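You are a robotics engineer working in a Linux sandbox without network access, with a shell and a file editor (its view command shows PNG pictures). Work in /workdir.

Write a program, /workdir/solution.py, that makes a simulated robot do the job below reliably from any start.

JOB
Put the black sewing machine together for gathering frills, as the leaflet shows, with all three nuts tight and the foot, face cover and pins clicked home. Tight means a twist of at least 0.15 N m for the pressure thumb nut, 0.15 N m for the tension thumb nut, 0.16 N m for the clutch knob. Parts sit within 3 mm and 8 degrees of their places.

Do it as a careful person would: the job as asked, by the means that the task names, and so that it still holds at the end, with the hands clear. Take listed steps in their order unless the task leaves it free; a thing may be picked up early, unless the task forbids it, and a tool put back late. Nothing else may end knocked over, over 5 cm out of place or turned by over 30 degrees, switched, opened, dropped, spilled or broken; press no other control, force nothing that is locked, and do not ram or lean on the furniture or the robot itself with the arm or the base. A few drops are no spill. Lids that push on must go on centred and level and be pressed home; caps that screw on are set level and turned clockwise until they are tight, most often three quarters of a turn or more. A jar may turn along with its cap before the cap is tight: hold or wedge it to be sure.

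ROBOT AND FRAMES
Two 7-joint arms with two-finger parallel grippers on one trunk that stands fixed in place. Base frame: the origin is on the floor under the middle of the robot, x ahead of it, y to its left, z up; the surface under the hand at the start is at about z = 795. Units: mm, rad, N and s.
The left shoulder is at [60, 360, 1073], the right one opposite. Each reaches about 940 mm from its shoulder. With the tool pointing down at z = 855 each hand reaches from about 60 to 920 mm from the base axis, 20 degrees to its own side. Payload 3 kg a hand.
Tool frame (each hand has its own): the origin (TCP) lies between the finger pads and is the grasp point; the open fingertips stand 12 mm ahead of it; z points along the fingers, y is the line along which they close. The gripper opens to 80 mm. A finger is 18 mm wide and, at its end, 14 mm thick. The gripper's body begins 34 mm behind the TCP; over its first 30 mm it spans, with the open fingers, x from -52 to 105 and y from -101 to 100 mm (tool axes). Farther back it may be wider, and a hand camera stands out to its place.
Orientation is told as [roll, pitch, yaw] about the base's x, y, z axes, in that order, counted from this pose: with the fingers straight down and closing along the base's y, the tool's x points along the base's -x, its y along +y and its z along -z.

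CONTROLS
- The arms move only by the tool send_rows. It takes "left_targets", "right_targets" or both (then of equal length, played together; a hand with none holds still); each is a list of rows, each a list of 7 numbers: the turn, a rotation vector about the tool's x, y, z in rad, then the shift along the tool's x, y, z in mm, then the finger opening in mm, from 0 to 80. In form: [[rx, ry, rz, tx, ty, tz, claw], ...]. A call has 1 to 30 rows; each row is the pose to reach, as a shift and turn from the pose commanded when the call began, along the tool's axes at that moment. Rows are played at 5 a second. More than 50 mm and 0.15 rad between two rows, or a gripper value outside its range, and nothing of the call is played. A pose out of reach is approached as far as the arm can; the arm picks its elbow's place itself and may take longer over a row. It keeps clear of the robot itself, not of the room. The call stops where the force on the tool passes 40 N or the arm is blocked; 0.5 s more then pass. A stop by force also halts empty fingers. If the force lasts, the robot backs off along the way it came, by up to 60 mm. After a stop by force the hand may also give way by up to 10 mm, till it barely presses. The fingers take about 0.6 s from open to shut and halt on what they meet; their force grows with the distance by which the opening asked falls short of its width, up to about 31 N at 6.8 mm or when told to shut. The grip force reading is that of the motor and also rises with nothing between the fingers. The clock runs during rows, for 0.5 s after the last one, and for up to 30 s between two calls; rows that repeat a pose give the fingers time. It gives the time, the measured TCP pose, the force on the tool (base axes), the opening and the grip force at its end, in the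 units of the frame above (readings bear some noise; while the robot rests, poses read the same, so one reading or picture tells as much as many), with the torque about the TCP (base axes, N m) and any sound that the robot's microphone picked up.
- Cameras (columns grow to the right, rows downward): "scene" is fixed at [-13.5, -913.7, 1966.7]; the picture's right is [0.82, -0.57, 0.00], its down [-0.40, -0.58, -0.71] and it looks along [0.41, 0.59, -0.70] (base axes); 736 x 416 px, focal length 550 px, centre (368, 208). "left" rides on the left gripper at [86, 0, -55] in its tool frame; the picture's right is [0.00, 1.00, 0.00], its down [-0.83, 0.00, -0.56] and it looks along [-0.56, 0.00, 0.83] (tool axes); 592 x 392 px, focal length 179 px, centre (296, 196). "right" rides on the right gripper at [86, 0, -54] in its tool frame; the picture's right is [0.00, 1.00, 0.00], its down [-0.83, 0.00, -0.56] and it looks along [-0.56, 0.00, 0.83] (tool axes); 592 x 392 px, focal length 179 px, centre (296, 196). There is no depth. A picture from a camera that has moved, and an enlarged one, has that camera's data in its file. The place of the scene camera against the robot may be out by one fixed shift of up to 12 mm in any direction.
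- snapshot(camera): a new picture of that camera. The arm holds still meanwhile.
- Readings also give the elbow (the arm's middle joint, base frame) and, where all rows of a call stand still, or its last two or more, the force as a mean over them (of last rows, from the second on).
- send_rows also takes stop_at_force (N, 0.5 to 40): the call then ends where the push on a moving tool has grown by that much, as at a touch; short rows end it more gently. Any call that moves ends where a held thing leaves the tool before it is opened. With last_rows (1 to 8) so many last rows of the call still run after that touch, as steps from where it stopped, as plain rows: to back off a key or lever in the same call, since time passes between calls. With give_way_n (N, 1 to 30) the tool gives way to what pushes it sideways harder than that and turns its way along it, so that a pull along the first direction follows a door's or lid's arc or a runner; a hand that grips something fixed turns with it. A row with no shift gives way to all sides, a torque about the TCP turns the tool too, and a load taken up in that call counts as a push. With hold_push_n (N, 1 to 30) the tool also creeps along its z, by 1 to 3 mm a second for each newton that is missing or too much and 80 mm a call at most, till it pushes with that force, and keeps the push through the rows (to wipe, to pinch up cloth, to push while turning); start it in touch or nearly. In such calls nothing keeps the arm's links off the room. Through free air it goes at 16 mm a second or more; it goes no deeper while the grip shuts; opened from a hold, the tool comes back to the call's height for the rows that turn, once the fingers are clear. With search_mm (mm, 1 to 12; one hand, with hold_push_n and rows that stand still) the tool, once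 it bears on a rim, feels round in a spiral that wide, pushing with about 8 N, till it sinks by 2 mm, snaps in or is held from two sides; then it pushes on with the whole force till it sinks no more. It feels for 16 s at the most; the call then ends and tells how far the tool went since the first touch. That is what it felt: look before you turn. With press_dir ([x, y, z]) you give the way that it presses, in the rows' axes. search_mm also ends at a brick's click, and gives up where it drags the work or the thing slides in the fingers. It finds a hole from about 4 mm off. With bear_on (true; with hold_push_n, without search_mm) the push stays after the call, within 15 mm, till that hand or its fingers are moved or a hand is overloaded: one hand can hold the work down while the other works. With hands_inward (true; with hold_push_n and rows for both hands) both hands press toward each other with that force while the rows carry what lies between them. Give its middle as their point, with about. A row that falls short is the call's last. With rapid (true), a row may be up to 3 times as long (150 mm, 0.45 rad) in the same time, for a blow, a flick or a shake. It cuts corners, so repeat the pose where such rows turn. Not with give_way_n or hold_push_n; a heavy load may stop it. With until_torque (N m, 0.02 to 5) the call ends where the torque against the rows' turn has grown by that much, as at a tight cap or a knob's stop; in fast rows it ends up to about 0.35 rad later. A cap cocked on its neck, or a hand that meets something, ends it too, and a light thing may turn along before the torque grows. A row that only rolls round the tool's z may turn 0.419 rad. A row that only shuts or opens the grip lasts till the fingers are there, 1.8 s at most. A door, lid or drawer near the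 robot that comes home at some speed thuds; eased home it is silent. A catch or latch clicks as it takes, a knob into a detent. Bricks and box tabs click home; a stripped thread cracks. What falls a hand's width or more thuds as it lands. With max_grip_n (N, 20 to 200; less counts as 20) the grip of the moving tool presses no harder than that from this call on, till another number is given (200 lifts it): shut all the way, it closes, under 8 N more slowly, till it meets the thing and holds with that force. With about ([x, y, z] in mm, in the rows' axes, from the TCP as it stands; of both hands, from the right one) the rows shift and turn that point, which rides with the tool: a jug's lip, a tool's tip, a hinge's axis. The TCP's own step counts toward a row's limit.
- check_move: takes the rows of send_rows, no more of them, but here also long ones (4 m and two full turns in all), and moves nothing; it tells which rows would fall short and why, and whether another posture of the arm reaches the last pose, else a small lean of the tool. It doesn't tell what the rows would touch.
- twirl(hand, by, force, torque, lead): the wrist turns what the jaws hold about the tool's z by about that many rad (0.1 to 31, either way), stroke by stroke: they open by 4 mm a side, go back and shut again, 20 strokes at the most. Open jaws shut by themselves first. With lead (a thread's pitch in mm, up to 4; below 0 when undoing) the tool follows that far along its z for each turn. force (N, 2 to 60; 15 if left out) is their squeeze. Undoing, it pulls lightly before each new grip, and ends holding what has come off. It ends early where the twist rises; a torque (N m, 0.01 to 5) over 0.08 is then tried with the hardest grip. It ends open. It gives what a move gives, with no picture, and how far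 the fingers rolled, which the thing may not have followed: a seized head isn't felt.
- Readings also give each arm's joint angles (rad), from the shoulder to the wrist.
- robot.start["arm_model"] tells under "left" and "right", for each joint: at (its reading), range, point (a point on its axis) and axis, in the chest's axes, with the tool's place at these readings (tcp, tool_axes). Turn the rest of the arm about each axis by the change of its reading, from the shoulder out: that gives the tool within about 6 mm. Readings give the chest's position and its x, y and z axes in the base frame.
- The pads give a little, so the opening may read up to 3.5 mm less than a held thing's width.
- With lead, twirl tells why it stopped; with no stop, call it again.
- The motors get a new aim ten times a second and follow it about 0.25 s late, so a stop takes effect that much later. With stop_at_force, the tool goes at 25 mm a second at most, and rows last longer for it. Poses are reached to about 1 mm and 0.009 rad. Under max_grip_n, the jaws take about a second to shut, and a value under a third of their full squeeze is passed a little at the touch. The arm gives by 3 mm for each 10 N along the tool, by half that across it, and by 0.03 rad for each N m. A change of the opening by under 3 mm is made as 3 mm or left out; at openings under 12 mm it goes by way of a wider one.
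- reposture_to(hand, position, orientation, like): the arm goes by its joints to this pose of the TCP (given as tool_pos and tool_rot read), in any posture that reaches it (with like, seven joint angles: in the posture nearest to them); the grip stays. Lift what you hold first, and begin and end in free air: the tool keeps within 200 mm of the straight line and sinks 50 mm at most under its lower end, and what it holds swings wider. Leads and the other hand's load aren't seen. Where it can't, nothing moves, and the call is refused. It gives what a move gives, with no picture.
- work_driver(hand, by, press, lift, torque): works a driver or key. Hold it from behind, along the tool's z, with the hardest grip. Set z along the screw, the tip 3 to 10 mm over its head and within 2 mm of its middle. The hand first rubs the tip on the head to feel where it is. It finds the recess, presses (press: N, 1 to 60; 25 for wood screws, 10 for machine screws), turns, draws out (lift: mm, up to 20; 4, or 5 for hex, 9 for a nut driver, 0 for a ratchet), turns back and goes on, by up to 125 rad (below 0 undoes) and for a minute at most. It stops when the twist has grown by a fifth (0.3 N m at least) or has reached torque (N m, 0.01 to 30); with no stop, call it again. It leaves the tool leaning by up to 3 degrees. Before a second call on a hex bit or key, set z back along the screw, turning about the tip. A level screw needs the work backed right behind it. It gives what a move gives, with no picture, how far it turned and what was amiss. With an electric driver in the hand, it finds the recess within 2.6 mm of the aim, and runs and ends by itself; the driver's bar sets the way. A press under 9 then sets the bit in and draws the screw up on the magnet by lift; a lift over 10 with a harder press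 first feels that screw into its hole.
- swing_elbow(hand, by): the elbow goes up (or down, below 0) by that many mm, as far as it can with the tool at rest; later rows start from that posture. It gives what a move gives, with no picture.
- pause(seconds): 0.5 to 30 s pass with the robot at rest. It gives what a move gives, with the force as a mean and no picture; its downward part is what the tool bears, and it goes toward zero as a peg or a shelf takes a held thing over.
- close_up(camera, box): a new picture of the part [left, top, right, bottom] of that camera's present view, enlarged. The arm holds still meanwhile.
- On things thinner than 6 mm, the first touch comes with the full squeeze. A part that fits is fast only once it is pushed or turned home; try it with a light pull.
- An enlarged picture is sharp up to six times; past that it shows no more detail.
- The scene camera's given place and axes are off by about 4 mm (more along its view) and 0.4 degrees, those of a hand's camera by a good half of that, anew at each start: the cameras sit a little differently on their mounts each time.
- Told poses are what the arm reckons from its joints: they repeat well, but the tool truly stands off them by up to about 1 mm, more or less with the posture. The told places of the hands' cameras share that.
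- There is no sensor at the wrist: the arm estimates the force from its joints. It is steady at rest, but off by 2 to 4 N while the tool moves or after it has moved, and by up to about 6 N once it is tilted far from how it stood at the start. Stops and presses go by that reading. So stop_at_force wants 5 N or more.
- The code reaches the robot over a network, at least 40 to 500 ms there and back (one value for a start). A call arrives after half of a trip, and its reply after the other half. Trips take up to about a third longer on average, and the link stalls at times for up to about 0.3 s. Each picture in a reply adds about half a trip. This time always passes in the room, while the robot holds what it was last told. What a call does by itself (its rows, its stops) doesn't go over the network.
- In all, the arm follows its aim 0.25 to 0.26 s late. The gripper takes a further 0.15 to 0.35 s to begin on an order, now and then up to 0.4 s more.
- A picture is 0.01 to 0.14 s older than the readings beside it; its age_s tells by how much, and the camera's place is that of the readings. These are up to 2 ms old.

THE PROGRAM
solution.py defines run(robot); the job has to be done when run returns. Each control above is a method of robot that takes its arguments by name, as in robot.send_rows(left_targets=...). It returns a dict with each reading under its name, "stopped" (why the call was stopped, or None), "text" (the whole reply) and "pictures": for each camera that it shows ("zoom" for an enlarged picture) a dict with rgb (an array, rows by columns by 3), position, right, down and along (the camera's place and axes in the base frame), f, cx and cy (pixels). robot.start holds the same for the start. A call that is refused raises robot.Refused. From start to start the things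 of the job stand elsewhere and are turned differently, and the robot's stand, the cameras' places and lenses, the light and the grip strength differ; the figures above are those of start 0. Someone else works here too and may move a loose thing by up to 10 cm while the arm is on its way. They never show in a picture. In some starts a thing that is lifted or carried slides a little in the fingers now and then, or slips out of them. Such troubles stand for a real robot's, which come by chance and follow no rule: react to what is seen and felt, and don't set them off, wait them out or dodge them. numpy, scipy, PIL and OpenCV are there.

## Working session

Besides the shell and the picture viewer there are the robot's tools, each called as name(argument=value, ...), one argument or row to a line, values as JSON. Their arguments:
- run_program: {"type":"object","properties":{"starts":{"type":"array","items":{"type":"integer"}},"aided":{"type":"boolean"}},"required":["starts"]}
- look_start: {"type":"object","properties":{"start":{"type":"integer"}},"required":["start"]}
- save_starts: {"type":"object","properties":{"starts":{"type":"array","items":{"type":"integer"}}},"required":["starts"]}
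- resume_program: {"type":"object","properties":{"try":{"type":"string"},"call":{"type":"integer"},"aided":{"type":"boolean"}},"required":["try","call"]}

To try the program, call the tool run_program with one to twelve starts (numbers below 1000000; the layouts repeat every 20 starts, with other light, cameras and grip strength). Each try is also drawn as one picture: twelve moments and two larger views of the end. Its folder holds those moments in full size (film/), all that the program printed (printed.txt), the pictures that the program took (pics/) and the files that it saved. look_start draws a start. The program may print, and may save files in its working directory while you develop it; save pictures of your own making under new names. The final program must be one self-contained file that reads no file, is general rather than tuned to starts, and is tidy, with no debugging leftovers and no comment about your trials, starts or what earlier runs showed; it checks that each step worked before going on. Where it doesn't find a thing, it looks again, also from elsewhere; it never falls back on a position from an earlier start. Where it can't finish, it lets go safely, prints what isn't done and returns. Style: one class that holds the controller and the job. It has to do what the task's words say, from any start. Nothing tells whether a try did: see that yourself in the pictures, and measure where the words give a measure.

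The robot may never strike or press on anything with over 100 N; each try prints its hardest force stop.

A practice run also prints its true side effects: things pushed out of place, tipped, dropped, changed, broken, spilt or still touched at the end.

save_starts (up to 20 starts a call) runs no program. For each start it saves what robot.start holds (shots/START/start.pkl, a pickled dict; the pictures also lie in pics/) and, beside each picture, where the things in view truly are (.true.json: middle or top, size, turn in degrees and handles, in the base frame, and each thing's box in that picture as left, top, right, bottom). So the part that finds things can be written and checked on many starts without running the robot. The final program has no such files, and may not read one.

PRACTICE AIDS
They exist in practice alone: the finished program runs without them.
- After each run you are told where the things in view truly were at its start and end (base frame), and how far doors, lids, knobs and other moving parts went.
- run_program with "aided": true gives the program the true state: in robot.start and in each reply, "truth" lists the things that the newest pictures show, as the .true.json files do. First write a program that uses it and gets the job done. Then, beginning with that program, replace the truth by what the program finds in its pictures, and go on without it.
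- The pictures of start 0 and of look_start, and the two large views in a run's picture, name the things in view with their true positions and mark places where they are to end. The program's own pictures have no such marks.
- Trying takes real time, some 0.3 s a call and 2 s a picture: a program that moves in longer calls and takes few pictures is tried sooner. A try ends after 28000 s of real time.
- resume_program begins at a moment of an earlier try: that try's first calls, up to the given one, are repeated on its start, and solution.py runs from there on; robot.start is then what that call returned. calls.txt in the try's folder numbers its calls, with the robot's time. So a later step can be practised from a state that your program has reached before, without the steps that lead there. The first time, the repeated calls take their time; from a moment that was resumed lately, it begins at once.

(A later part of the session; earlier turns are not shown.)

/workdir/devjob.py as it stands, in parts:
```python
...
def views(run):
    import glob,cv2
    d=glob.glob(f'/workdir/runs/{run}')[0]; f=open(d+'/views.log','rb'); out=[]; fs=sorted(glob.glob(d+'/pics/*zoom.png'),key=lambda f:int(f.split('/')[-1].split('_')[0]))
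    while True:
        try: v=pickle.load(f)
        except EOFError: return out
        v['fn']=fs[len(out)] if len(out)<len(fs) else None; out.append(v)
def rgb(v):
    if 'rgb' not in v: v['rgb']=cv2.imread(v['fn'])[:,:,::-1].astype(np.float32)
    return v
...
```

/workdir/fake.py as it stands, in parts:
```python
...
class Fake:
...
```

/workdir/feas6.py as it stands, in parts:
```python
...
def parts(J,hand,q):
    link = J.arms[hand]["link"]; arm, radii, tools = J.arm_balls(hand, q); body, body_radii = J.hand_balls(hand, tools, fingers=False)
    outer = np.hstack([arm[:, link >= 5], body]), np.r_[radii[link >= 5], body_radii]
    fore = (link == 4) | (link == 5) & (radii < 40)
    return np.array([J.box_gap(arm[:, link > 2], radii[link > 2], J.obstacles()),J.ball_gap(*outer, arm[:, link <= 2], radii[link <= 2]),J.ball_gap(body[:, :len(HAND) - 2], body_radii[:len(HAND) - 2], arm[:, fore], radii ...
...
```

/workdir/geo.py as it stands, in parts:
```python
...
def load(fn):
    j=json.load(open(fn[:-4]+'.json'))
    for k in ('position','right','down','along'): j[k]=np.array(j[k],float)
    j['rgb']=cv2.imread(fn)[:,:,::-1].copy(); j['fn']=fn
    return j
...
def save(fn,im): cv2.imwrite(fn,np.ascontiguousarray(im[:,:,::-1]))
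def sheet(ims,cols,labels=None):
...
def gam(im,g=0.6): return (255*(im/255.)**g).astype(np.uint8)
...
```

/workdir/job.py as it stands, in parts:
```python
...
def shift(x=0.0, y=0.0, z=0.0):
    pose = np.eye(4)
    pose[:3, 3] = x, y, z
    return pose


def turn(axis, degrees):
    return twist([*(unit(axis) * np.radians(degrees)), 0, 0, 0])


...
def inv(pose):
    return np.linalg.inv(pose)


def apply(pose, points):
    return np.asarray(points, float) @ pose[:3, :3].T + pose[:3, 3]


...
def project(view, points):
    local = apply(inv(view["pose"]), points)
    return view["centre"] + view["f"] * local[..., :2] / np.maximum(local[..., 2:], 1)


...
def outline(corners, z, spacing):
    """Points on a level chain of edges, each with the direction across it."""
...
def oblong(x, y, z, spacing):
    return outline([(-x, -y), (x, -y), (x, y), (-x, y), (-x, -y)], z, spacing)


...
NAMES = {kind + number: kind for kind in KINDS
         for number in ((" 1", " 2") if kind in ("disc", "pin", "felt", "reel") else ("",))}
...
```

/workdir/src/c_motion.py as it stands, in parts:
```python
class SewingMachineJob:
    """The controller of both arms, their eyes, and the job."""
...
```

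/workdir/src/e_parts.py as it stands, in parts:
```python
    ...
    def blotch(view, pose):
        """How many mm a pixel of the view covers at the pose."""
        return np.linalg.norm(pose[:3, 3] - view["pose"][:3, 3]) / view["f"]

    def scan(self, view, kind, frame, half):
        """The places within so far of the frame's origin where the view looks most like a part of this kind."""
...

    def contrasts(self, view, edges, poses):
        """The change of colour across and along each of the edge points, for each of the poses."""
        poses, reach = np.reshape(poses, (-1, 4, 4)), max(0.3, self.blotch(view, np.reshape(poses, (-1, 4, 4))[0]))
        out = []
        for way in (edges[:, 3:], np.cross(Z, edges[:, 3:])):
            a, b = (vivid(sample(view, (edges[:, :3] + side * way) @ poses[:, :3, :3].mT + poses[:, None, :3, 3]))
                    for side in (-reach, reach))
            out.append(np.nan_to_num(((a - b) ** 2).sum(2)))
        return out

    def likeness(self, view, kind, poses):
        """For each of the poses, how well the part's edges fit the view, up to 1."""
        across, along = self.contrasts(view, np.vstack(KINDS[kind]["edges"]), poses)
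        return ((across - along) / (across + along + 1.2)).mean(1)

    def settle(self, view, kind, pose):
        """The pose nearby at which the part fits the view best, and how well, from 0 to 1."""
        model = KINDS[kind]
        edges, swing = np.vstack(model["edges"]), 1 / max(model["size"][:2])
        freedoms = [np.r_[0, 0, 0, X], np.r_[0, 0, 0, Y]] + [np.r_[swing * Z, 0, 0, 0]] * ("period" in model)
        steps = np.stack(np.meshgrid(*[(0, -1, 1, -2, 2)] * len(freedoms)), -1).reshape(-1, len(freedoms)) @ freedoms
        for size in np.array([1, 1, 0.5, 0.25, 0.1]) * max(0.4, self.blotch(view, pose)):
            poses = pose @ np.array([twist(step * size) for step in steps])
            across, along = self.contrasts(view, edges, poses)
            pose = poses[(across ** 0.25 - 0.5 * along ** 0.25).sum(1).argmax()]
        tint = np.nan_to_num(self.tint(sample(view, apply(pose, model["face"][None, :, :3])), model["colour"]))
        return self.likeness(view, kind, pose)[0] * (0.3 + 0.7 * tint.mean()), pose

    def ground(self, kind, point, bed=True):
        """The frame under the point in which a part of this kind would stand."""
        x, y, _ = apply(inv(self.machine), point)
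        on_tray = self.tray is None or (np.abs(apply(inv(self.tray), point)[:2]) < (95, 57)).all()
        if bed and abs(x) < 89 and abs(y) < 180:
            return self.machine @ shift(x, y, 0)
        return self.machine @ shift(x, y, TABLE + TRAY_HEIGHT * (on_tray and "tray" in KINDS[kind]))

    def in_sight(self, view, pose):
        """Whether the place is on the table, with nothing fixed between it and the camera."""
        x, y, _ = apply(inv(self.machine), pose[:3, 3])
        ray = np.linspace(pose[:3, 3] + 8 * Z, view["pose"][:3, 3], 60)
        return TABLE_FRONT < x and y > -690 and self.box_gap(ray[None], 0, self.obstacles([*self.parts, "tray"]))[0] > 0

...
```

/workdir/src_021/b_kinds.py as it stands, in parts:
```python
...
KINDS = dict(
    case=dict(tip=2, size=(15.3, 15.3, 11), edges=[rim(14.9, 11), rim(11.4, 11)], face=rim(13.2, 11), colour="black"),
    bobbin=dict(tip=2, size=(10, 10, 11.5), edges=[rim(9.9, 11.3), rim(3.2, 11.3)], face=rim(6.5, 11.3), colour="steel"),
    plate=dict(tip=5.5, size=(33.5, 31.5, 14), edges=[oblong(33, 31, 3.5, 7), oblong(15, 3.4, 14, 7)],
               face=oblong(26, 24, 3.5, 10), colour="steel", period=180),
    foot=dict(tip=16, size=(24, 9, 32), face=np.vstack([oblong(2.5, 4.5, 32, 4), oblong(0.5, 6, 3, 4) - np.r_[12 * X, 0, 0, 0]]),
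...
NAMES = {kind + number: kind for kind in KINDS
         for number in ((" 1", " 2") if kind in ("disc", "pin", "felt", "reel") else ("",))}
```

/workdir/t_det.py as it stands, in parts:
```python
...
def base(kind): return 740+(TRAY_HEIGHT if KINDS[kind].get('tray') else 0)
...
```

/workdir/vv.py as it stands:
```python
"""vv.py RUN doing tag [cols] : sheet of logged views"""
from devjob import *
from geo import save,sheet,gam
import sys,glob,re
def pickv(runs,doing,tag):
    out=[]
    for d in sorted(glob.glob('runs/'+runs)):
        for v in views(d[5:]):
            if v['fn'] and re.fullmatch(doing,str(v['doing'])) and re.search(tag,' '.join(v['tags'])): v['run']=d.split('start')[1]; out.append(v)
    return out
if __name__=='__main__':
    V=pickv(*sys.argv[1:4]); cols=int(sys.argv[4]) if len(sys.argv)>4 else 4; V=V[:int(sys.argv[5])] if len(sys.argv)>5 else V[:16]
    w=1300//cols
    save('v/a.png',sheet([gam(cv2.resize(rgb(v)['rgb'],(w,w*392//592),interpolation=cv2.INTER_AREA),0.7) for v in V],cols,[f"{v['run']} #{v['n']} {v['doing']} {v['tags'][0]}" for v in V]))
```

run_program(
  starts=[186,196],
  aided=true,
)

```text
start 186: the program ran to its end; ended at 707 s after 457 calls; force stops 0; side effects: none; picture: runs/022_start186/film.png
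truly, at the start (base frame, mm): bobbin case middle [479.0, 269.0, 745.0], turned -168.0 degrees; wound bobbin middle [314.0, 139.0, 746.0], turned -87.0 degrees; bobbin cover plate middle [364.0, 469.0, 747.0], turned -169.0 degrees; long spring middle [399.0, 103.0, 749.0], turned -152.0 degrees; tension disc middle [695.0, 385.0, 758.0], turned -108.0 degrees; tension disc middle [678.0, 333.0, 758.0], turned -108.0 degrees; short spring middle [392.0, -113.0, 746.0], turned -163.0 degrees; spoked hand wheel middle [495.0, -460.0, 754.0], turned 80.0 degrees; clutch washer middle [662.0, 280.0, 758.0], turned -108.0 degrees; spool felt middle [752.0, 367.0, 758.0], turned -108.0 degrees; cotton reel middle [654.0, -417.0, 761.0], turned -32.0 degrees; spool felt middle [736.0, 314.0, 758.0], turned -108.0 degrees; cotton reel middle [462.0, -268.0, 761.0], turned -54.0 degrees; gathering foot middle [398.0, 218.0, 756.0], turned -114.0 degrees; face cover middle [499.0, 393.0, 751.0], turned 84.0 degrees; pressure thumb nut middle [402.0, -30.0, 748.0], turned 113.0 degrees
truly, at the end (base frame, mm): bobbin case middle [385.0, 207.0, 745.0], turned 117.0 degrees; wound bobbin middle [747.0, 126.0, 749.0], turned 9.0 degrees; bobbin cover plate middle [618.0, 662.0, 747.0], turned -88.0 degrees; long spring middle [746.0, -101.0, 749.0], turned -90.0 degrees; tension disc middle [691.0, 12.0, 742.0], turned 91.0 degrees; tension disc middle [678.0, 333.0, 758.0], turned -108.0 degrees; short spring middle [406.0, 262.0, 746.0], turned -165.0 degrees; spoked hand wheel middle [495.0, -460.0, 754.0], turned 80.0 degrees; clutch washer middle [662.0, 281.0, 758.0], turned -108.0 degrees; spool felt middle [752.0, 367.0, 758.0], turned -108.0 degrees; cotton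 reel middle [667.0, -353.0, 755.0], turned -116.0 degrees; spool felt middle [393.0, 385.0, 742.0], turned 105.0 degrees; cotton reel middle [621.0, -387.0, 755.0], turned 130.0 degrees; gathering foot middle [414.0, -240.0, 755.0], turned -97.0 degrees; face cover middle [499.0, 393.0, 751.0], turned 84.0 degrees; pressure thumb nut middle [344.0, -459.0, 753.0], turned -174.0 degrees

start 196: the program ran to its end; ended at 736 s after 472 calls; force stops 0; side effects: none; picture: runs/022_start196/film.png
truly, at the start (base frame, mm): bobbin case middle [554.0, 428.0, 745.0], turned 84.0 degrees; wound bobbin middle [456.0, 427.0, 746.0], turned 99.0 degrees; bobbin cover plate middle [475.0, 291.0, 747.0], turned -93.0 degrees; long spring middle [475.0, 26.0, 749.0], turned -54.0 degrees; tension disc middle [719.0, 473.0, 758.0], turned -115.0 degrees; tension disc middle [696.0, 423.0, 758.0], turned -115.0 degrees; short spring middle [424.0, 227.0, 746.0], turned 151.0 degrees; spoked hand wheel middle [523.0, -390.0, 754.0], turned -41.0 degrees; clutch washer middle [673.0, 373.0, 758.0], turned -115.0 degrees; spool felt middle [773.0, 448.0, 758.0], turned -115.0 degrees; cotton reel middle [681.0, -293.0, 761.0], turned -170.0 degrees; spool felt middle [750.0, 398.0, 758.0], turned -115.0 degrees; cotton reel middle [494.0, -166.0, 761.0], turned 152.0 degrees; gathering foot middle [495.0, 168.0, 756.0], turned -75.0 degrees; face cover middle [571.0, 539.0, 751.0], turned 102.0 degrees; pressure thumb nut middle [550.0, 346.0, 748.0], turned 117.0 degrees
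truly, at the end (base frame, mm): bobbin case middle [500.0, 63.0, 745.0], turned -6.0 degrees; wound bobbin middle [503.0, 10.0, 746.0], turned 72.0 degrees; bobbin cover plate middle [481.0, 188.0, 747.0], turned 122.0 degrees; long spring middle [-23.0, -162.0, 53.0], turned 102.0 degrees; tension disc middle [718.0, 474.0, 758.0], turned -115.0 degrees; tension disc middle [438.0, 494.0, 742.0], turned -56.0 degrees; short spring middle [748.0, -262.0, 746.0], turned 89.0 degrees; spoked hand wheel middle [523.0, -390.0, 754.0], turned -41.0 degrees; clutch washer middle [671.0, 374.0, 758.0], turned -115.0 degrees; spool felt middle [772.0, 448.0, 758.0], turned -115.0 degrees; cotton reel middle [611.0, 291.0, 755.0], turned -17.0 degrees; spool felt middle [506.0, -201.0, 742.0], turned -104.0 degrees; cotton reel middle [509.0, -150.0, 755.0], turned 115.0 degrees; gathering foot middle [130.0, -147.0, 61.0], turned -59.0 degrees; face cover middle [571.0, 539.0, 751.0], turned 102.0 degrees; pressure thumb nut middle [840.0, 183.0, 748.0], turned 34.0 degrees
```

```bash
cd /workdir && grep -E "dropped|!!" runs/022_start186/trace.txt runs/022_start196/trace.txt | cut -d: -f2- ; python - <<'E'
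from devjob import *
from geo import save,sheet,gam
ims=[];lab=[]
for r in('022_start186','022_start196'):
    V=views(r); T={}
    for v in V:
        if v['doing'] not in NAMES and v['doing'] not in(None,'over'):
            t=min(v['truth'],key=lambda t:np.linalg.norm(np.array(t['centre'])-v['point'])); T.setdefault((t['name'],tuple(t['centre'])),(t,v))
    for k,(t,v) in T.items():
        print(r[-3:],t['name'],apply(inv(v['machine']),t['centre']).round(),t['size'],'tilt',t['tilt'],t['foot_top_z'])
        if t['tilt']>10:
            u=project(v,v['point']); im=cv2.getRectSubPix(rgb(v)['rgb'],(200,200),tuple(map(float,u))); ims.append(gam(im,0.8)); lab.append(t['name'][:14]+' %d'%t['tilt'])
save('v/a.png',sheet(ims,6,lab))
E
```

```text
#105 171s dropped pin 1 [-170.9, -34.7, 61.0] 68
#128 207s dropped foot [-217.6, -257.1, 76.2] 31
#150 239s dropped long_spring [168.0, -77.5, 100.0] 32
#173 271s dropped reel 1 [125.1, -279.2, 60.4] 63
#195 314s dropped pressure_nut [-199.0, -450.4, 72.2] 44
#218 350s dropped bobbin [201.2, 22.6, 103.9] 41
#242 385s dropped short_spring [-183.7, 256.5, 126.7] 44
#262 417s dropped tension_nut [176.1, 121.5, 58.7] 37
#286 455s dropped pin 2 [-96.0, 15.1, 81.7] 69
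#308 487s dropped reel 2 [-71.3, -314.9, 27.5] 54
#330 519s dropped case [-167.0, 173.1, 34.7] 61
#359 562s dropped knob [33.9, -335.8, 53.0] 45
#380 597s dropped disc 1 [144.5, -15.4, 95.1] 36
#401 628s dropped felt 1 [-150.5, 351.4, 49.2] 65
#423 660s dropped plate [74.9, 455.8, 84.2] 58
#107 183s dropped pin 1 [-124.8, -332.6, 50.9] 55
#131 219s dropped foot [-179.4, -137.6, 91.2] 43
#152 249s dropped long_spring [-186.4, -184.5, 80.5] 52
#174 283s dropped reel 1 [-98.3, -258.6, 63.6] 44
#197 320s dropped pressure_nut [199.8, 158.1, 20.6] 34
#217 354s dropped bobbin [-191.6, -59.0, 97.6] 35
#235 383s dropped short_spring [-41.9, -333.6, 109.5] 28
#258 418s dropped tension_nut [231.8, 257.7, 50.4] 55
#275 450s dropped pin 2 [175.1, -83.9, 85.1] 25
#301 491s dropped reel 2 [-55.2, 266.4, 27.8] 35
#323 530s dropped case [-141.8, -7.4, 84.9] 28
#348 570s dropped knob [-117.0, 324.8, 71.6] 48
#371 609s dropped disc 1 [-200.8, 426.4, 52.9] 49
#396 646s dropped felt 1 [-187.3, -282.8, 100.7] 70
#419 681s dropped plate [-166.2, 182.6, 69.7] 45
186 gathering foot [-126. -261.  -45.] [18.0, 32.0, 32.0] tilt 4 [738.0, 772.0]
186 cotton reel [ 127. -374.  -45.] [30.0, 32.0, 42.0] tilt 90 [740.0, 770.0]
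186 cotton reel [  81. -408.  -45.] [30.0, 32.0, 42.0] tilt 90 [735.0, 775.0]
186 pressure thumb nut [-196. -480.  -47.] [24.0, 24.0, 16.0] tilt 90 [736.0, 769.0]
186 bobbin case [-155.  186.  -55.] [31.0, 31.0, 11.0] tilt 0 [740.0, 751.0]
186 short spring [-134.  241.  -54.] [16.0, 16.0, 12.0] tilt 0 [740.0, 752.0]
186 spool felt [-148.  364.  -58.] [28.0, 29.0, 4.0] tilt 0 [740.0, 745.0]
196 bobbin case [-139.   -9.  -55.] [31.0, 31.0, 11.0] tilt 0 [740.0, 751.0]
196 wound bobbin [-136.  -62.  -54.] [19.0, 20.0, 12.0] tilt 0 [740.0, 751.0]
196 long spring [-663. -233. -747.] [13.0, 13.0, 19.0] tilt 90 [43.0, 62.0]
196 spool felt [-134. -273.  -58.] [28.0, 29.0, 4.0] tilt 180 [740.0, 745.0]
196 cotton reel [-131. -222.  -45.] [30.0, 32.0, 42.0] tilt 90 [735.0, 775.0]
196 gathering foot [-510. -218. -739.] [18.0, 32.0, 32.0] tilt 4 [44.0, 78.0]
196 bobbin cover plate [-158.  116.  -53.] [67.0, 63.0, 14.0] tilt 0 [740.0, 754.0]
196 cotton reel [-28. 218. -45.] [30.0, 32.0, 42.0] tilt 90 [735.0, 775.0]
196 tension disc [ 80. 401. -42.] [26.0, 26.0, 4.0] tilt 0 [756.0, 760.0]
196 tension disc [-200.  422.  -58.] [26.0, 26.0, 4.0] tilt 0 [740.0, 744.0]
196 clutch washer [ 33. 301. -42.] [31.0, 31.0, 4.0] tilt 0 [756.0, 760.0]
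196 spool felt [134. 375. -42.] [28.0, 29.0, 4.0] tilt 0 [756.0, 760.0]
```

View /workdir/v/a.png

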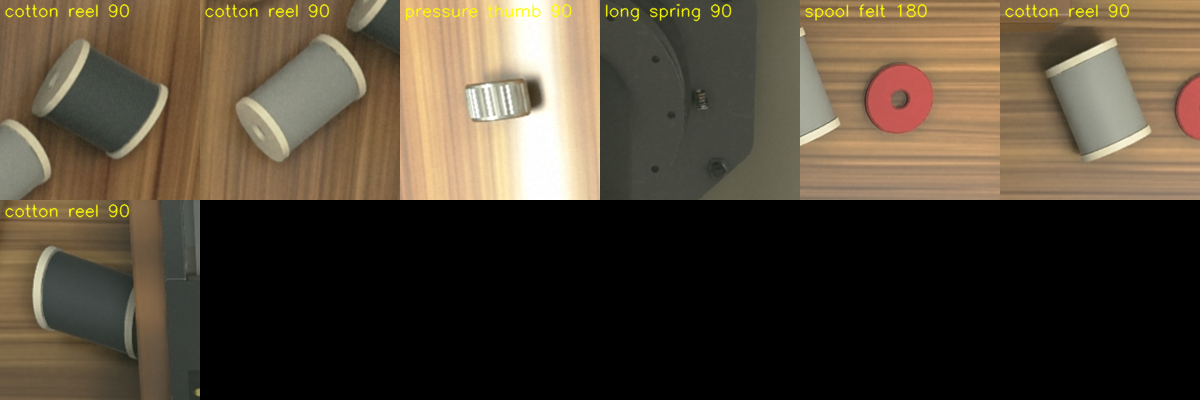

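```bash
cd /workdir && python - <<'E'
from devjob import *
from geo import save,sheet,gam
ims=[];lab=[]
for r,ks in(('022_start186',(0,1,2)),('022_start196',(0,1,2))):
    V=[v for v in views(r) if v['doing']=='over']
    for k in ks:
        v=V[k]; ims.append(gam(rgb(v)['rgb'],0.8)); lab.append(f"{r[-3:]} {apply(inv(v['machine']),v['point']).round()}")
save('v/a.png',sheet(ims,2,lab))
E
```

```text
(no output)
```

View /workdir/v/a.png

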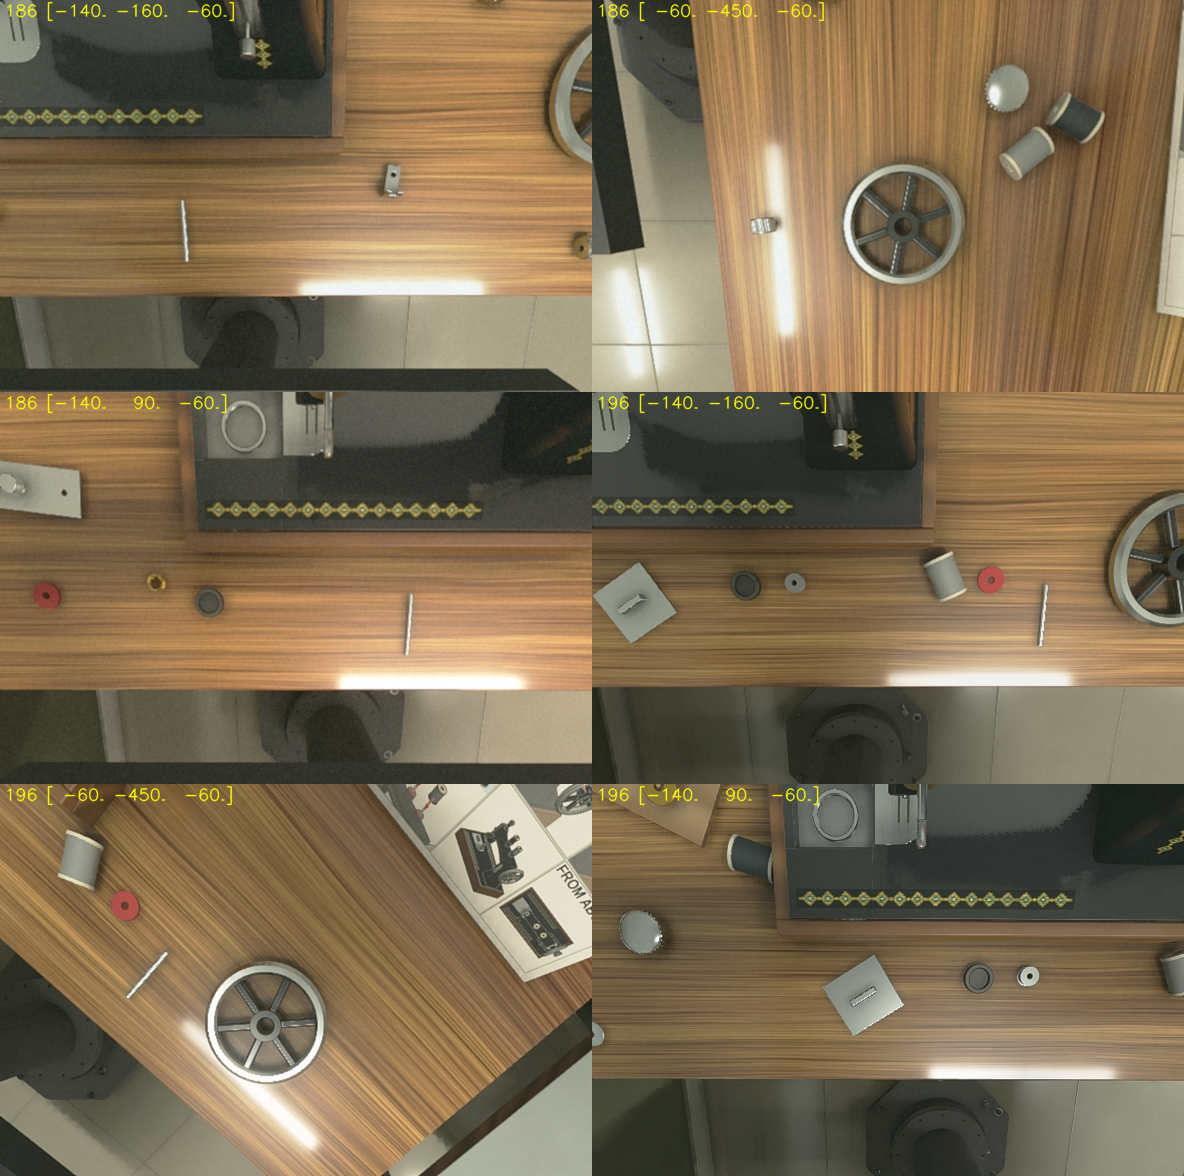

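```bash
cd /workdir && cat t_slip.py; python t_slip.py '0[12][0-9]_*' 2>&1 | cut -c1-220 | tail -40; cat t_seat.py
```

```text
from job import *
import pickle,sys,glob
for d in sorted(glob.glob('runs/'+sys.argv[1])):
    try: M=pickle.load(open(d+'/map.pkl','rb'))['machine']
    except Exception: continue
    f=open(d+'/log.pkl','rb'); L=[]
    while True:
        try: L.append(pickle.load(f))
        except EOFError: break
    for i,(n,name,kw,r) in enumerate(L):
        if name=='close_up': continue
        h=kw.get('hand') or ('left' if 'left_targets' in kw else 'right')
        prev=[x for x in L[max(0,i-12):i] if x[1]!='close_up']
        if prev and r[h+'_opening']<1.5 and prev[-1][3][h+'_opening']>3 and prev[-1][3][h+'_gripper_force']>15 and name!='twirl':
            print(d)
            for n_,name_,kw_,r_ in prev[-5:]+[L[i]]:
                print('   ',n_,r_['time'],name_[:6],len(kw_.get(h+'_targets',[])),apply(inv(M),r_[h+'_tool_pos']).round(0).tolist(),np.round(r_[h+'_tool_rot'],2).tolist(),'o',r_[h+'_opening'],r_[h+'_gripper_force'],(r_['stopped'] or '')[:150],r_.get('heard',''))
    557 1232.6 send_r 5 [0.0, 75.0, 239.0] [0.0, 0.0, 0.0] o 37.7 0.0  
    558 1234.0 send_r 2 [0.0, 75.0, 239.0] [0.0, 0.0, 0.0] o 24.1 35.4  
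    559 1235.2 send_r 3 [0.0, 75.0, 240.0] [0.0, 0.0, 0.01] o 24.1 35.2  
    560 1236.1 send_r 5 [0.0, 75.0, 245.0] [0.0, 0.0, 0.01] o 23.5 35.6 stopped in row 2 (right hand): the force on the tool passed its limit at 40 N (the readings are from after the stop); the commanded pose is now the 
    561 1237.3 repost 0 [2.0, 77.0, 287.0] [0.01, -0.02, 0.01] o 0.0 27.1 stopped (right hand): the held thing left the tool; the commanded pose is now the measured one 
runs/021_start179
    260 462.8 send_r 9 [-162.0, 437.0, -38.0] [0.0, -0.0, -2.14] o 32.0 0.1  
    261 463.7 send_r 1 [-161.0, 438.0, -37.0] [-0.0, 0.0, -2.15] o 32.0 0.1  
    262 465.5 send_r 5 [-161.0, 438.0, -40.0] [-0.0, 0.0, -2.15] o 32.0 0.1  
    263 467.0 send_r 2 [-161.0, 438.0, -40.0] [-0.0, 0.0, -2.15] o 17.0 39.9  
    264 468.4 send_r 3 [-161.0, 438.0, -30.0] [-0.0, 0.0, -2.15] o 17.0 39.8  
    265 470.1 send_r 5 [-161.0, 438.0, 34.0] [-0.0, -0.0, -2.15] o 0.0 31.2 stopped in row 5 (left hand): the held thing left the tool; the commanded pose is now the measured one 
runs/021_start179
    560 1159.8 send_r 5 [-134.0, 327.0, -42.0] [-0.0, -0.0, -2.62] o 28.0 0.1  
    561 1161.3 send_r 2 [-134.0, 327.0, -42.0] [-0.0, -0.0, -2.62] o 13.5 40.0  
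    562 1162.7 send_r 3 [-134.0, 327.0, -33.0] [-0.0, -0.0, -2.62] o 13.5 39.6  
    563 1164.5 send_r 5 [-135.0, 328.0, 38.0] [-0.0, -0.0, -2.62] o 13.5 40.3  
    564 1166.7 repost 0 [-134.0, 328.0, 329.0] [-0.0, -0.0, -2.62] o 13.5 40.4  
    565 1170.3 repost 0 [-60.0, 235.0, 318.0] [0.01, 0.01, -1.05] o 0.0 30.9 stopped (left hand): the held thing left the tool; the commanded pose is now the measured one thud
runs/021_start179
    661 1501.2 send_r 1 [2.0, 74.0, 240.0] [-0.0, 0.0, -1.57] o 37.5 0.0  
    662 1502.9 send_r 5 [2.0, 74.0, 237.0] [-0.0, 0.0, -1.57] o 37.5 0.1  
    663 1504.4 send_r 2 [0.0, 74.0, 236.0] [0.0, 0.0, -1.57] o 24.0 40.1  
    664 1505.8 send_r 3 [0.0, 74.0, 236.0] [-0.0, 0.0, -1.57] o 24.0 40.3  
    665 1507.0 send_r 5 [-0.0, 75.0, 243.0] [-0.0, 0.0, -1.57] o 23.8 39.5 stopped in row 2 (left hand): the force on the tool passed its limit at 40 N (the readings are from after the stop); the commanded pose is now th
    666 1508.3 repost 0 [-1.0, 75.0, 250.0] [-0.01, 0.01, -1.57] o 0.0 30.9 stopped (left hand): the force on the tool passed its limit at 40 N (the readings are from after the stop); the commanded pose is now the measur
runs/021_start179
    743 1690.7 send_r 1 [-79.0, -366.0, -26.0] [0.0, 0.0, -0.0] o 46.8 0.1  
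    744 1692.5 send_r 5 [-79.0, -366.0, -30.0] [0.0, 0.0, -0.0] o 46.8 0.1  
    745 1694.6 send_r 2 [-79.0, -366.0, -29.0] [0.0, 0.0, -0.0] o 33.5 40.2  
    746 1696.0 send_r 3 [-79.0, -365.0, -20.0] [0.0, 0.0, -0.0] o 33.5 40.1  
    747 1697.8 send_r 5 [-79.0, -364.0, 50.0] [0.0, 0.0, -0.0] o 33.5 39.9  
    748 1699.8 repost 0 [-48.0, -445.0, 155.0] [0.02, 0.14, -0.79] o 0.0 28.5 stopped (right hand): the held thing left the tool; the commanded pose is now the measured one thud
runs/021_start179
    1067 2418.3 send_r 1 [-139.0, -156.0, -22.0] [-0.0, 0.0, 0.0] o 44.2 0.0  
    1068 2420.1 send_r 5 [-139.0, -156.0, -24.0] [-0.0, 0.0, 0.0] o 44.2 0.1  
    1069 2421.7 send_r 2 [-139.0, -156.0, -24.0] [-0.0, 0.0, 0.0] o 30.0 39.9  
    1070 2423.0 send_r 3 [-139.0, -156.0, -15.0] [-0.0, 0.0, -0.0] o 30.0 40.1  
    1071 2424.8 send_r 5 [-138.0, -156.0, 56.0] [-0.0, 0.0, 0.0] o 30.0 39.7  
    1072 2427.4 repost 0 [-183.0, -223.0, 56.0] [0.0, -0.0, 1.0] o 0.0 27.5 stopped (right hand): the held thing left the tool; the commanded pose is now the measured one 
from vv import *
from fake import Fake
from collections import defaultdict
J=SewingMachineJob(Fake(0)); R=defaultdict(list)
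for v in pickv(sys.argv[1],'.*','^(fit|on_seat)'):
    n=v['doing']; kind=NAMES[n]; S=v['machine']@STEPS[n]['seat']; rgb(v)
    if kind in('foot',): continue
    S=S@turn(Z,STEPS[n].get('rolls',[0])[0]); edges=np.vstack(KINDS[kind]['edges'])
    ds=np.arange(-3,STEPS[n]['meets']+1,0.5); g=np.array([shift(x,y) for x in np.arange(-3,4)*0.5 for y in np.arange(-3,4)*0.5]); o=[]
    for d in ds:
        a,b=J.contrasts(v,edges,S@shift(z=d)@g); s=((a-b)/(a+b+1.2)).mean(1); o.append((s.max()-0.02*np.linalg.norm(g[s.argmax()][:2,3]),*g[s.argmax()][:2,3]))
    o=np.array(o); k=o[:,0].argmax(); far=o[np.abs(ds-ds[k])>4,0]
    R[n].append(f"{v['run']}:{ds[k]:.1f}({o[k,1]:.1f},{o[k,2]:.1f}) {o[k,0]:.2f}/{far.max() if len(far) else 0:.2f}")
for n in R: print(n.ljust(13),'  '.join(R[n]))
```

```bash
cd /workdir && grep -n -E "foot" runs/021_start167/trace.txt | cut -c1-200; python - <<'E'
from devjob import *
from geo import save,sheet,gam
from vv import pickv
V=pickv('021_start167','foot','look_over')[:6]+pickv('020_start151','pressure_nut','look_over')[:3]
ims=[gam(cv2.resize(rgb(v)['rgb'],(430,285),interpolation=cv2.INTER_AREA),0.8) for v in V]
save('v/a.png',sheet(ims,3,[f"{v['run']} {v['n']} {apply(inv(v['machine']),v['point']).round()} {v['span']}" for v in V]))
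E
```

```text
11:#198 321s pick foot l lean18 [-163.2, 203.7, -60.3] [0.86 1.8 16d] [0.63 0.4 47d] o 13.4
12:#200 324s !! foot it slipped out of the fingers
13:#260 465s !! foot it was not found
14:#260 465s GAVE UP foot
55:#842 2157s end; not done ['foot']
```

View /workdir/v/a.png

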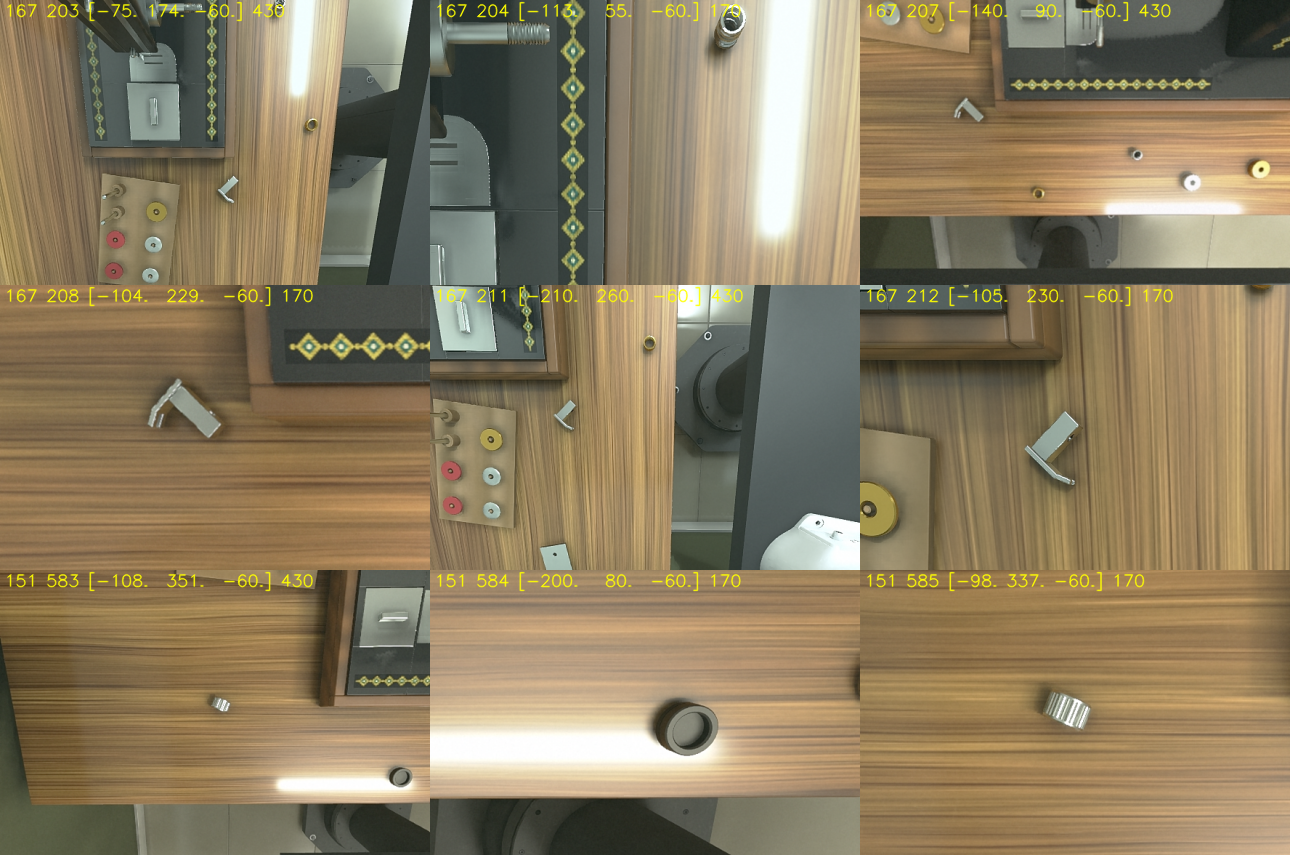

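```bash
cd /workdir && python - <<'E'
def sub(f,a,b,n=1):
    s=open('src/'+f).read(); assert s.count(a)>=1,(f,a); assert n==0 or s.count(a)==n,(f,a,s.count(a)); open('src/'+f,'w').write(s.replace(a,b))
sub('b_kinds.py','''         for number in ((" 1", " 2") if kind in ("disc", "pin", "felt", "reel") else ("",))}
''','''         for number in ((" 1", " 2") if kind in ("disc", "pin", "felt", "reel") else ("",))}


def rolled(kind):
    """A round part on its side, with its axis along x."""
    r, _, height = KINDS[kind]["size"]
    sides = [outline([(-height / 2, y), (height / 2, y)], r, height / 10) for y in (-r, r)]
    arc = np.linspace(0.1, np.pi - 0.1, int(r / 2) + 2)
    ends = np.array([(x, r * np.cos(a), r + r * np.sin(a), *X) for x in (-height / 2, height / 2) for a in arc])
    return dict(of=kind, axis=r, tip=r - 3, size=(height / 2, r, 2 * r), edges=[*sides, ends], period=180,
                face=oblong(0.35 * height, 0.3 * r, 1.9 * r, height / 5), colour=KINDS[kind]["colour"],
                upright=shift(-height / 2) @ turn(Y, 90 if kind == "pin" else 72) @ shift(-r))


def fallen_foot(side):
    """The foot on one of its sides, or with 0 on its back, with its shank along x."""
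    half, top = (5.2, 15) if side else (7.1, 12)
    shank = outline([(-16, -half), (12, -half), (12, half), (-16, half)], top, 2.5)
    sole = outline([(-20, 7 * side), (-20, -19 * side)], 16.9, 2.5) if side else outline([(-20, -8.7), (-20, 8.7)], 26, 2.5)
    toes = outline([(-17, -7 * side), (-17, -19 * side)], 16.9, 2.5) if side else outline([(-17, -8.7), (-17, 8.7)], 12, 2.5)
    return dict(of="foot", tip=4, size=(20, 24, 17.5) if side else (20, 9, 32), edges=[shank, sole, toes], period=360,
                face=oblong(9, 2, top, 4), colour="steel",
                upright=shift(-20) @ turn(Y, 76) @ shift(-8.5) @ turn(Z, 90 * side))


# Toppled parts. of: their kind. upright: the frame that must be set level for them to drop back on their base.
KINDS.update({"lying " + kind: rolled(kind) for kind in
              ("bobbin", "short_spring", "tension_nut", "long_spring", "pressure_nut", "pin", "reel")})
KINDS.update({f"lying foot {side}": fallen_foot(side) for side in (-1, 0, 1)})
''')
e='e_parts.py'
sub(e,'''    def contrasts(self, view, edges, poses):
        """The change of colour across and along each of the edge points, for each of the poses."""
        poses, reach = np.reshape(poses, (-1, 4, 4)), max(0.3, self.blotch(view, np.reshape(poses, (-1, 4, 4))[0]))
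        out = []
''','''    def contrasts(self, view, kind, poses):
        """The change of colour across and along each of the part's edge points, for each of the poses."""
        model, poses = KINDS[kind], np.reshape(poses, (-1, 4, 4))
        edges, reach, out = np.vstack(model["edges"]), max(0.3, self.blotch(view, poses[0])), []
        if "axis" in model:
            axes = poses @ shift(z=model["axis"])
            _, y, z, _ = (inv(axes) @ view["pose"][:, 3]).T
            poses = axes @ [turn(X, -angle) for angle in np.degrees(np.arctan2(y, z))] @ shift(z=-model["axis"])
''')
sub(e,'self.contrasts(view, np.vstack(KINDS[kind]["edges"]), poses)','self.contrasts(view, kind, poses)')
sub(e,'''        edges, swing = np.vstack(model["edges"]), 1 / max(model["size"][:2])''','''        swing = 1 / max(model["size"][:2])''')
sub(e,'self.contrasts(view, edges, poses)','self.contrasts(view, kind, poses)')
E
sh build.sh; cat > t_ly.py <<'E'
from vv import *
from fake import Fake
J=SewingMachineJob(Fake(0)); LY=[k for k in KINDS if 'of' in KINDS[k]]
def setup(v):
    d=glob.glob('runs/*_start'+v['run'])[-1]; J.__dict__.update(pickle.load(open(d+'/map.pkl','rb'))); rgb(v)
V=[(v,['lying foot 1','lying foot -1','lying foot 0']) for v in pickv('021_start167','foot','look_over')[:6:2]]+[(v,['lying pressure_nut']) for v in pickv('020_start151','pressure_nut','look_over')[:1]]+[(v,LY) for v in pickv('022_*','over','')]
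if __name__=='__main__':
  for v,kinds in V:
    setup(v); o=[]; t=time.time()
    for kind in kinds:
        for s,p in J.scan(v,kind,J.ground(kind,v['point'],False),(300,300)):
            if s>0.3 and J.in_sight(v,p): o.append((s,kind[6:],apply(inv(J.machine),p[:3,3])[:2].round().astype(int).tolist()))
    print(v['run'],v['n'],f'{time.time()-t:.1f}s',' '.join(f'{k}{p}{s:.2f}' for s,k,p in sorted(o)[::-1][:9]))
E
python t_ly.py
```

```text
167 203 1.5s foot 1[-99, 235]0.82 foot -1[-100, 235]0.64 foot 0[-95, 238]0.55
167 207 1.5s foot 1[-98, 235]0.84 foot -1[-98, 235]0.62 foot 0[-98, 236]0.59
167 211 1.6s foot 1[-100, 234]0.89 foot -1[-100, 234]0.68 foot 0[-100, 235]0.59 foot 1[-78, 462]0.56
151 583 0.2s pressure_nut[-97, 340]0.59 pressure_nut[-208, 55]0.44
186 426 2.8s pin[-185, -34]0.69 foot 0[-122, -260]0.62 long_spring[-121, -262]0.54 long_spring[-11, -436]0.50 long_spring[-47, -428]0.49 foot 0[-19, -429]0.49 foot 0[-78, -434]0.48 long_spring[-84, -443]0.48 foot 0[-62, -427]0.48
186 429 2.8s foot 1[-78, -493]0.60 foot 1[-72, -456]0.59 foot -1[-79, -493]0.57 foot 1[-37, -446]0.56 foot -1[-71, -457]0.55 foot -1[-51, -517]0.55 foot -1[109, -367]0.54 reel[132, -377]0.54 foot -1[-37, -446]0.53
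186 435 2.8s reel[-49, 324]0.64 pin[-184, -34]0.53 pin[-174, -34]0.53 foot 1[-47, 312]0.51 foot 1[-64, 329]0.50 foot -1[-52, 313]0.48 foot -1[-32, 324]0.48 foot 0[-242, 29]0.47 reel[-46, 345]0.46
186 439 2.8s reel[-48, 330]0.57 reel[-37, 416]0.57 foot -1[-31, 427]0.50 foot 1[-38, 427]0.48 foot 1[-45, 319]0.47 foot -1[-52, 320]0.45 reel[-45, 348]0.45 foot 1[-22, 411]0.45 foot 1[-63, 334]0.45
186 444 2.8s reel[-40, 414]0.61 reel[-50, 327]0.57 foot -1[-34, 424]0.52 foot -1[-54, 317]0.50 foot 1[-41, 425]0.49 foot 1[-48, 316]0.48 reel[-47, 351]0.46 reel[-41, 400]0.45 foot 0[-42, 425]0.45
186 450 2.8s foot 0[-123, -260]0.67 bobbin[-121, -261]0.61 long_spring[-120, -263]0.59 pin[-183, -34]0.59 pin[-172, -34]0.54 pressure_nut[-124, -261]0.50 foot 1[-259, -161]0.49 foot 1[-122, -258]0.46 foot -1[-124, -259]0.45
186 452 2.8s foot 1[-38, -446]0.62 foot -1[-19, -503]0.61 bobbin[-199, -484]0.61 foot 0[-123, -261]0.61 long_spring[-119, -260]0.60 foot -1[-38, -446]0.60 foot -1[-258, -385]0.59 foot 1[-19, -503]0.58 foot -1[-51, -514]0.57
186 456 2.8s foot -1[-18, -504]0.62 foot 1[-72, -457]0.62 foot -1[-73, -457]0.60 pressure_nut[-196, -478]0.60 foot -1[-77, -491]0.58 foot 1[-77, -491]0.58 foot 1[-20, -502]0.57 foot -1[-50, -515]0.55 foot 1[-51, -514]0.55
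196 423 2.9s foot 1[-84, -452]0.58 foot -1[-110, -432]0.58 foot 1[-110, -430]0.58 pin[-178, -333]0.56 foot 1[-142, -441]0.54 reel[-130, -221]0.54 foot -1[-84, -451]0.53 foot -1[-142, -441]0.51 foot -1[-135, -212]0.51
196 431 2.9s reel[-131, -222]0.67 foot 1[-84, -452]0.64 foot -1[-84, -452]0.61 foot 1[122, -440]0.59 foot -1[-91, -487]0.59 pin[119, -423]0.59 foot -1[-117, -499]0.58 foot 1[-151, -476]0.58 foot 1[-124, -499]0.57
196 436 2.9s foot -1[-18, 223]0.51 reel[-166, 99]0.50 reel[-25, 225]0.49 foot 1[-17, 224]0.49 bobbin[-139, -60]0.48 foot 1[-175, 91]0.47 reel[-178, 118]0.47 foot 0[-244, 31]0.46 foot 0[-243, -152]0.46
196 444 2.8s reel[-78, 508]0.67 reel[-61, 423]0.60 foot -1[-40, 219]0.56 reel[-142, 121]0.55 foot 1[-19, 214]0.54 foot -1[-20, 209]0.53 reel[-164, 107]0.53 reel[-29, 216]0.51 reel[-76, 497]0.50
196 451 2.8s reel[-29, 220]0.63 reel[-64, 420]0.61 foot 1[-259, 106]0.56 reel[-72, 460]0.50 reel[-69, 446]0.49 foot 0[-189, 120]0.48 reel[-145, 118]0.48 short_spring[-104, 335]0.46 pin[-41, 197]0.46
196 457 2.9s pin[-177, -334]0.62 reel[-130, -220]0.61 foot -1[-128, -233]0.56 foot 1[-125, -231]0.53 foot 1[-138, -211]0.52 foot 1[-118, -219]0.49 foot -1[-259, -334]0.49 foot 0[-261, -121]0.48 long_spring[-261, -120]0.47
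196 465 3.0s foot -1[-258, -386]0.64 reel[-127, -220]0.61 foot 1[-258, -423]0.61 pin[-178, -333]0.56 foot 0[-260, -386]0.56 foot 1[-142, -439]0.56 foot 1[-110, -429]0.55 pin[-166, -333]0.53 foot -1[-111, -428]0.53
196 471 3.0s foot 1[-110, -431]0.59 foot 1[-142, -441]0.59 foot -1[-142, -441]0.59 foot 1[-90, -486]0.59 foot -1[-123, -496]0.58 foot -1[-84, -452]0.57 foot -1[-173, -446]0.57 foot -1[-89, -486]0.57 foot 1[-84, -452]0.56
```

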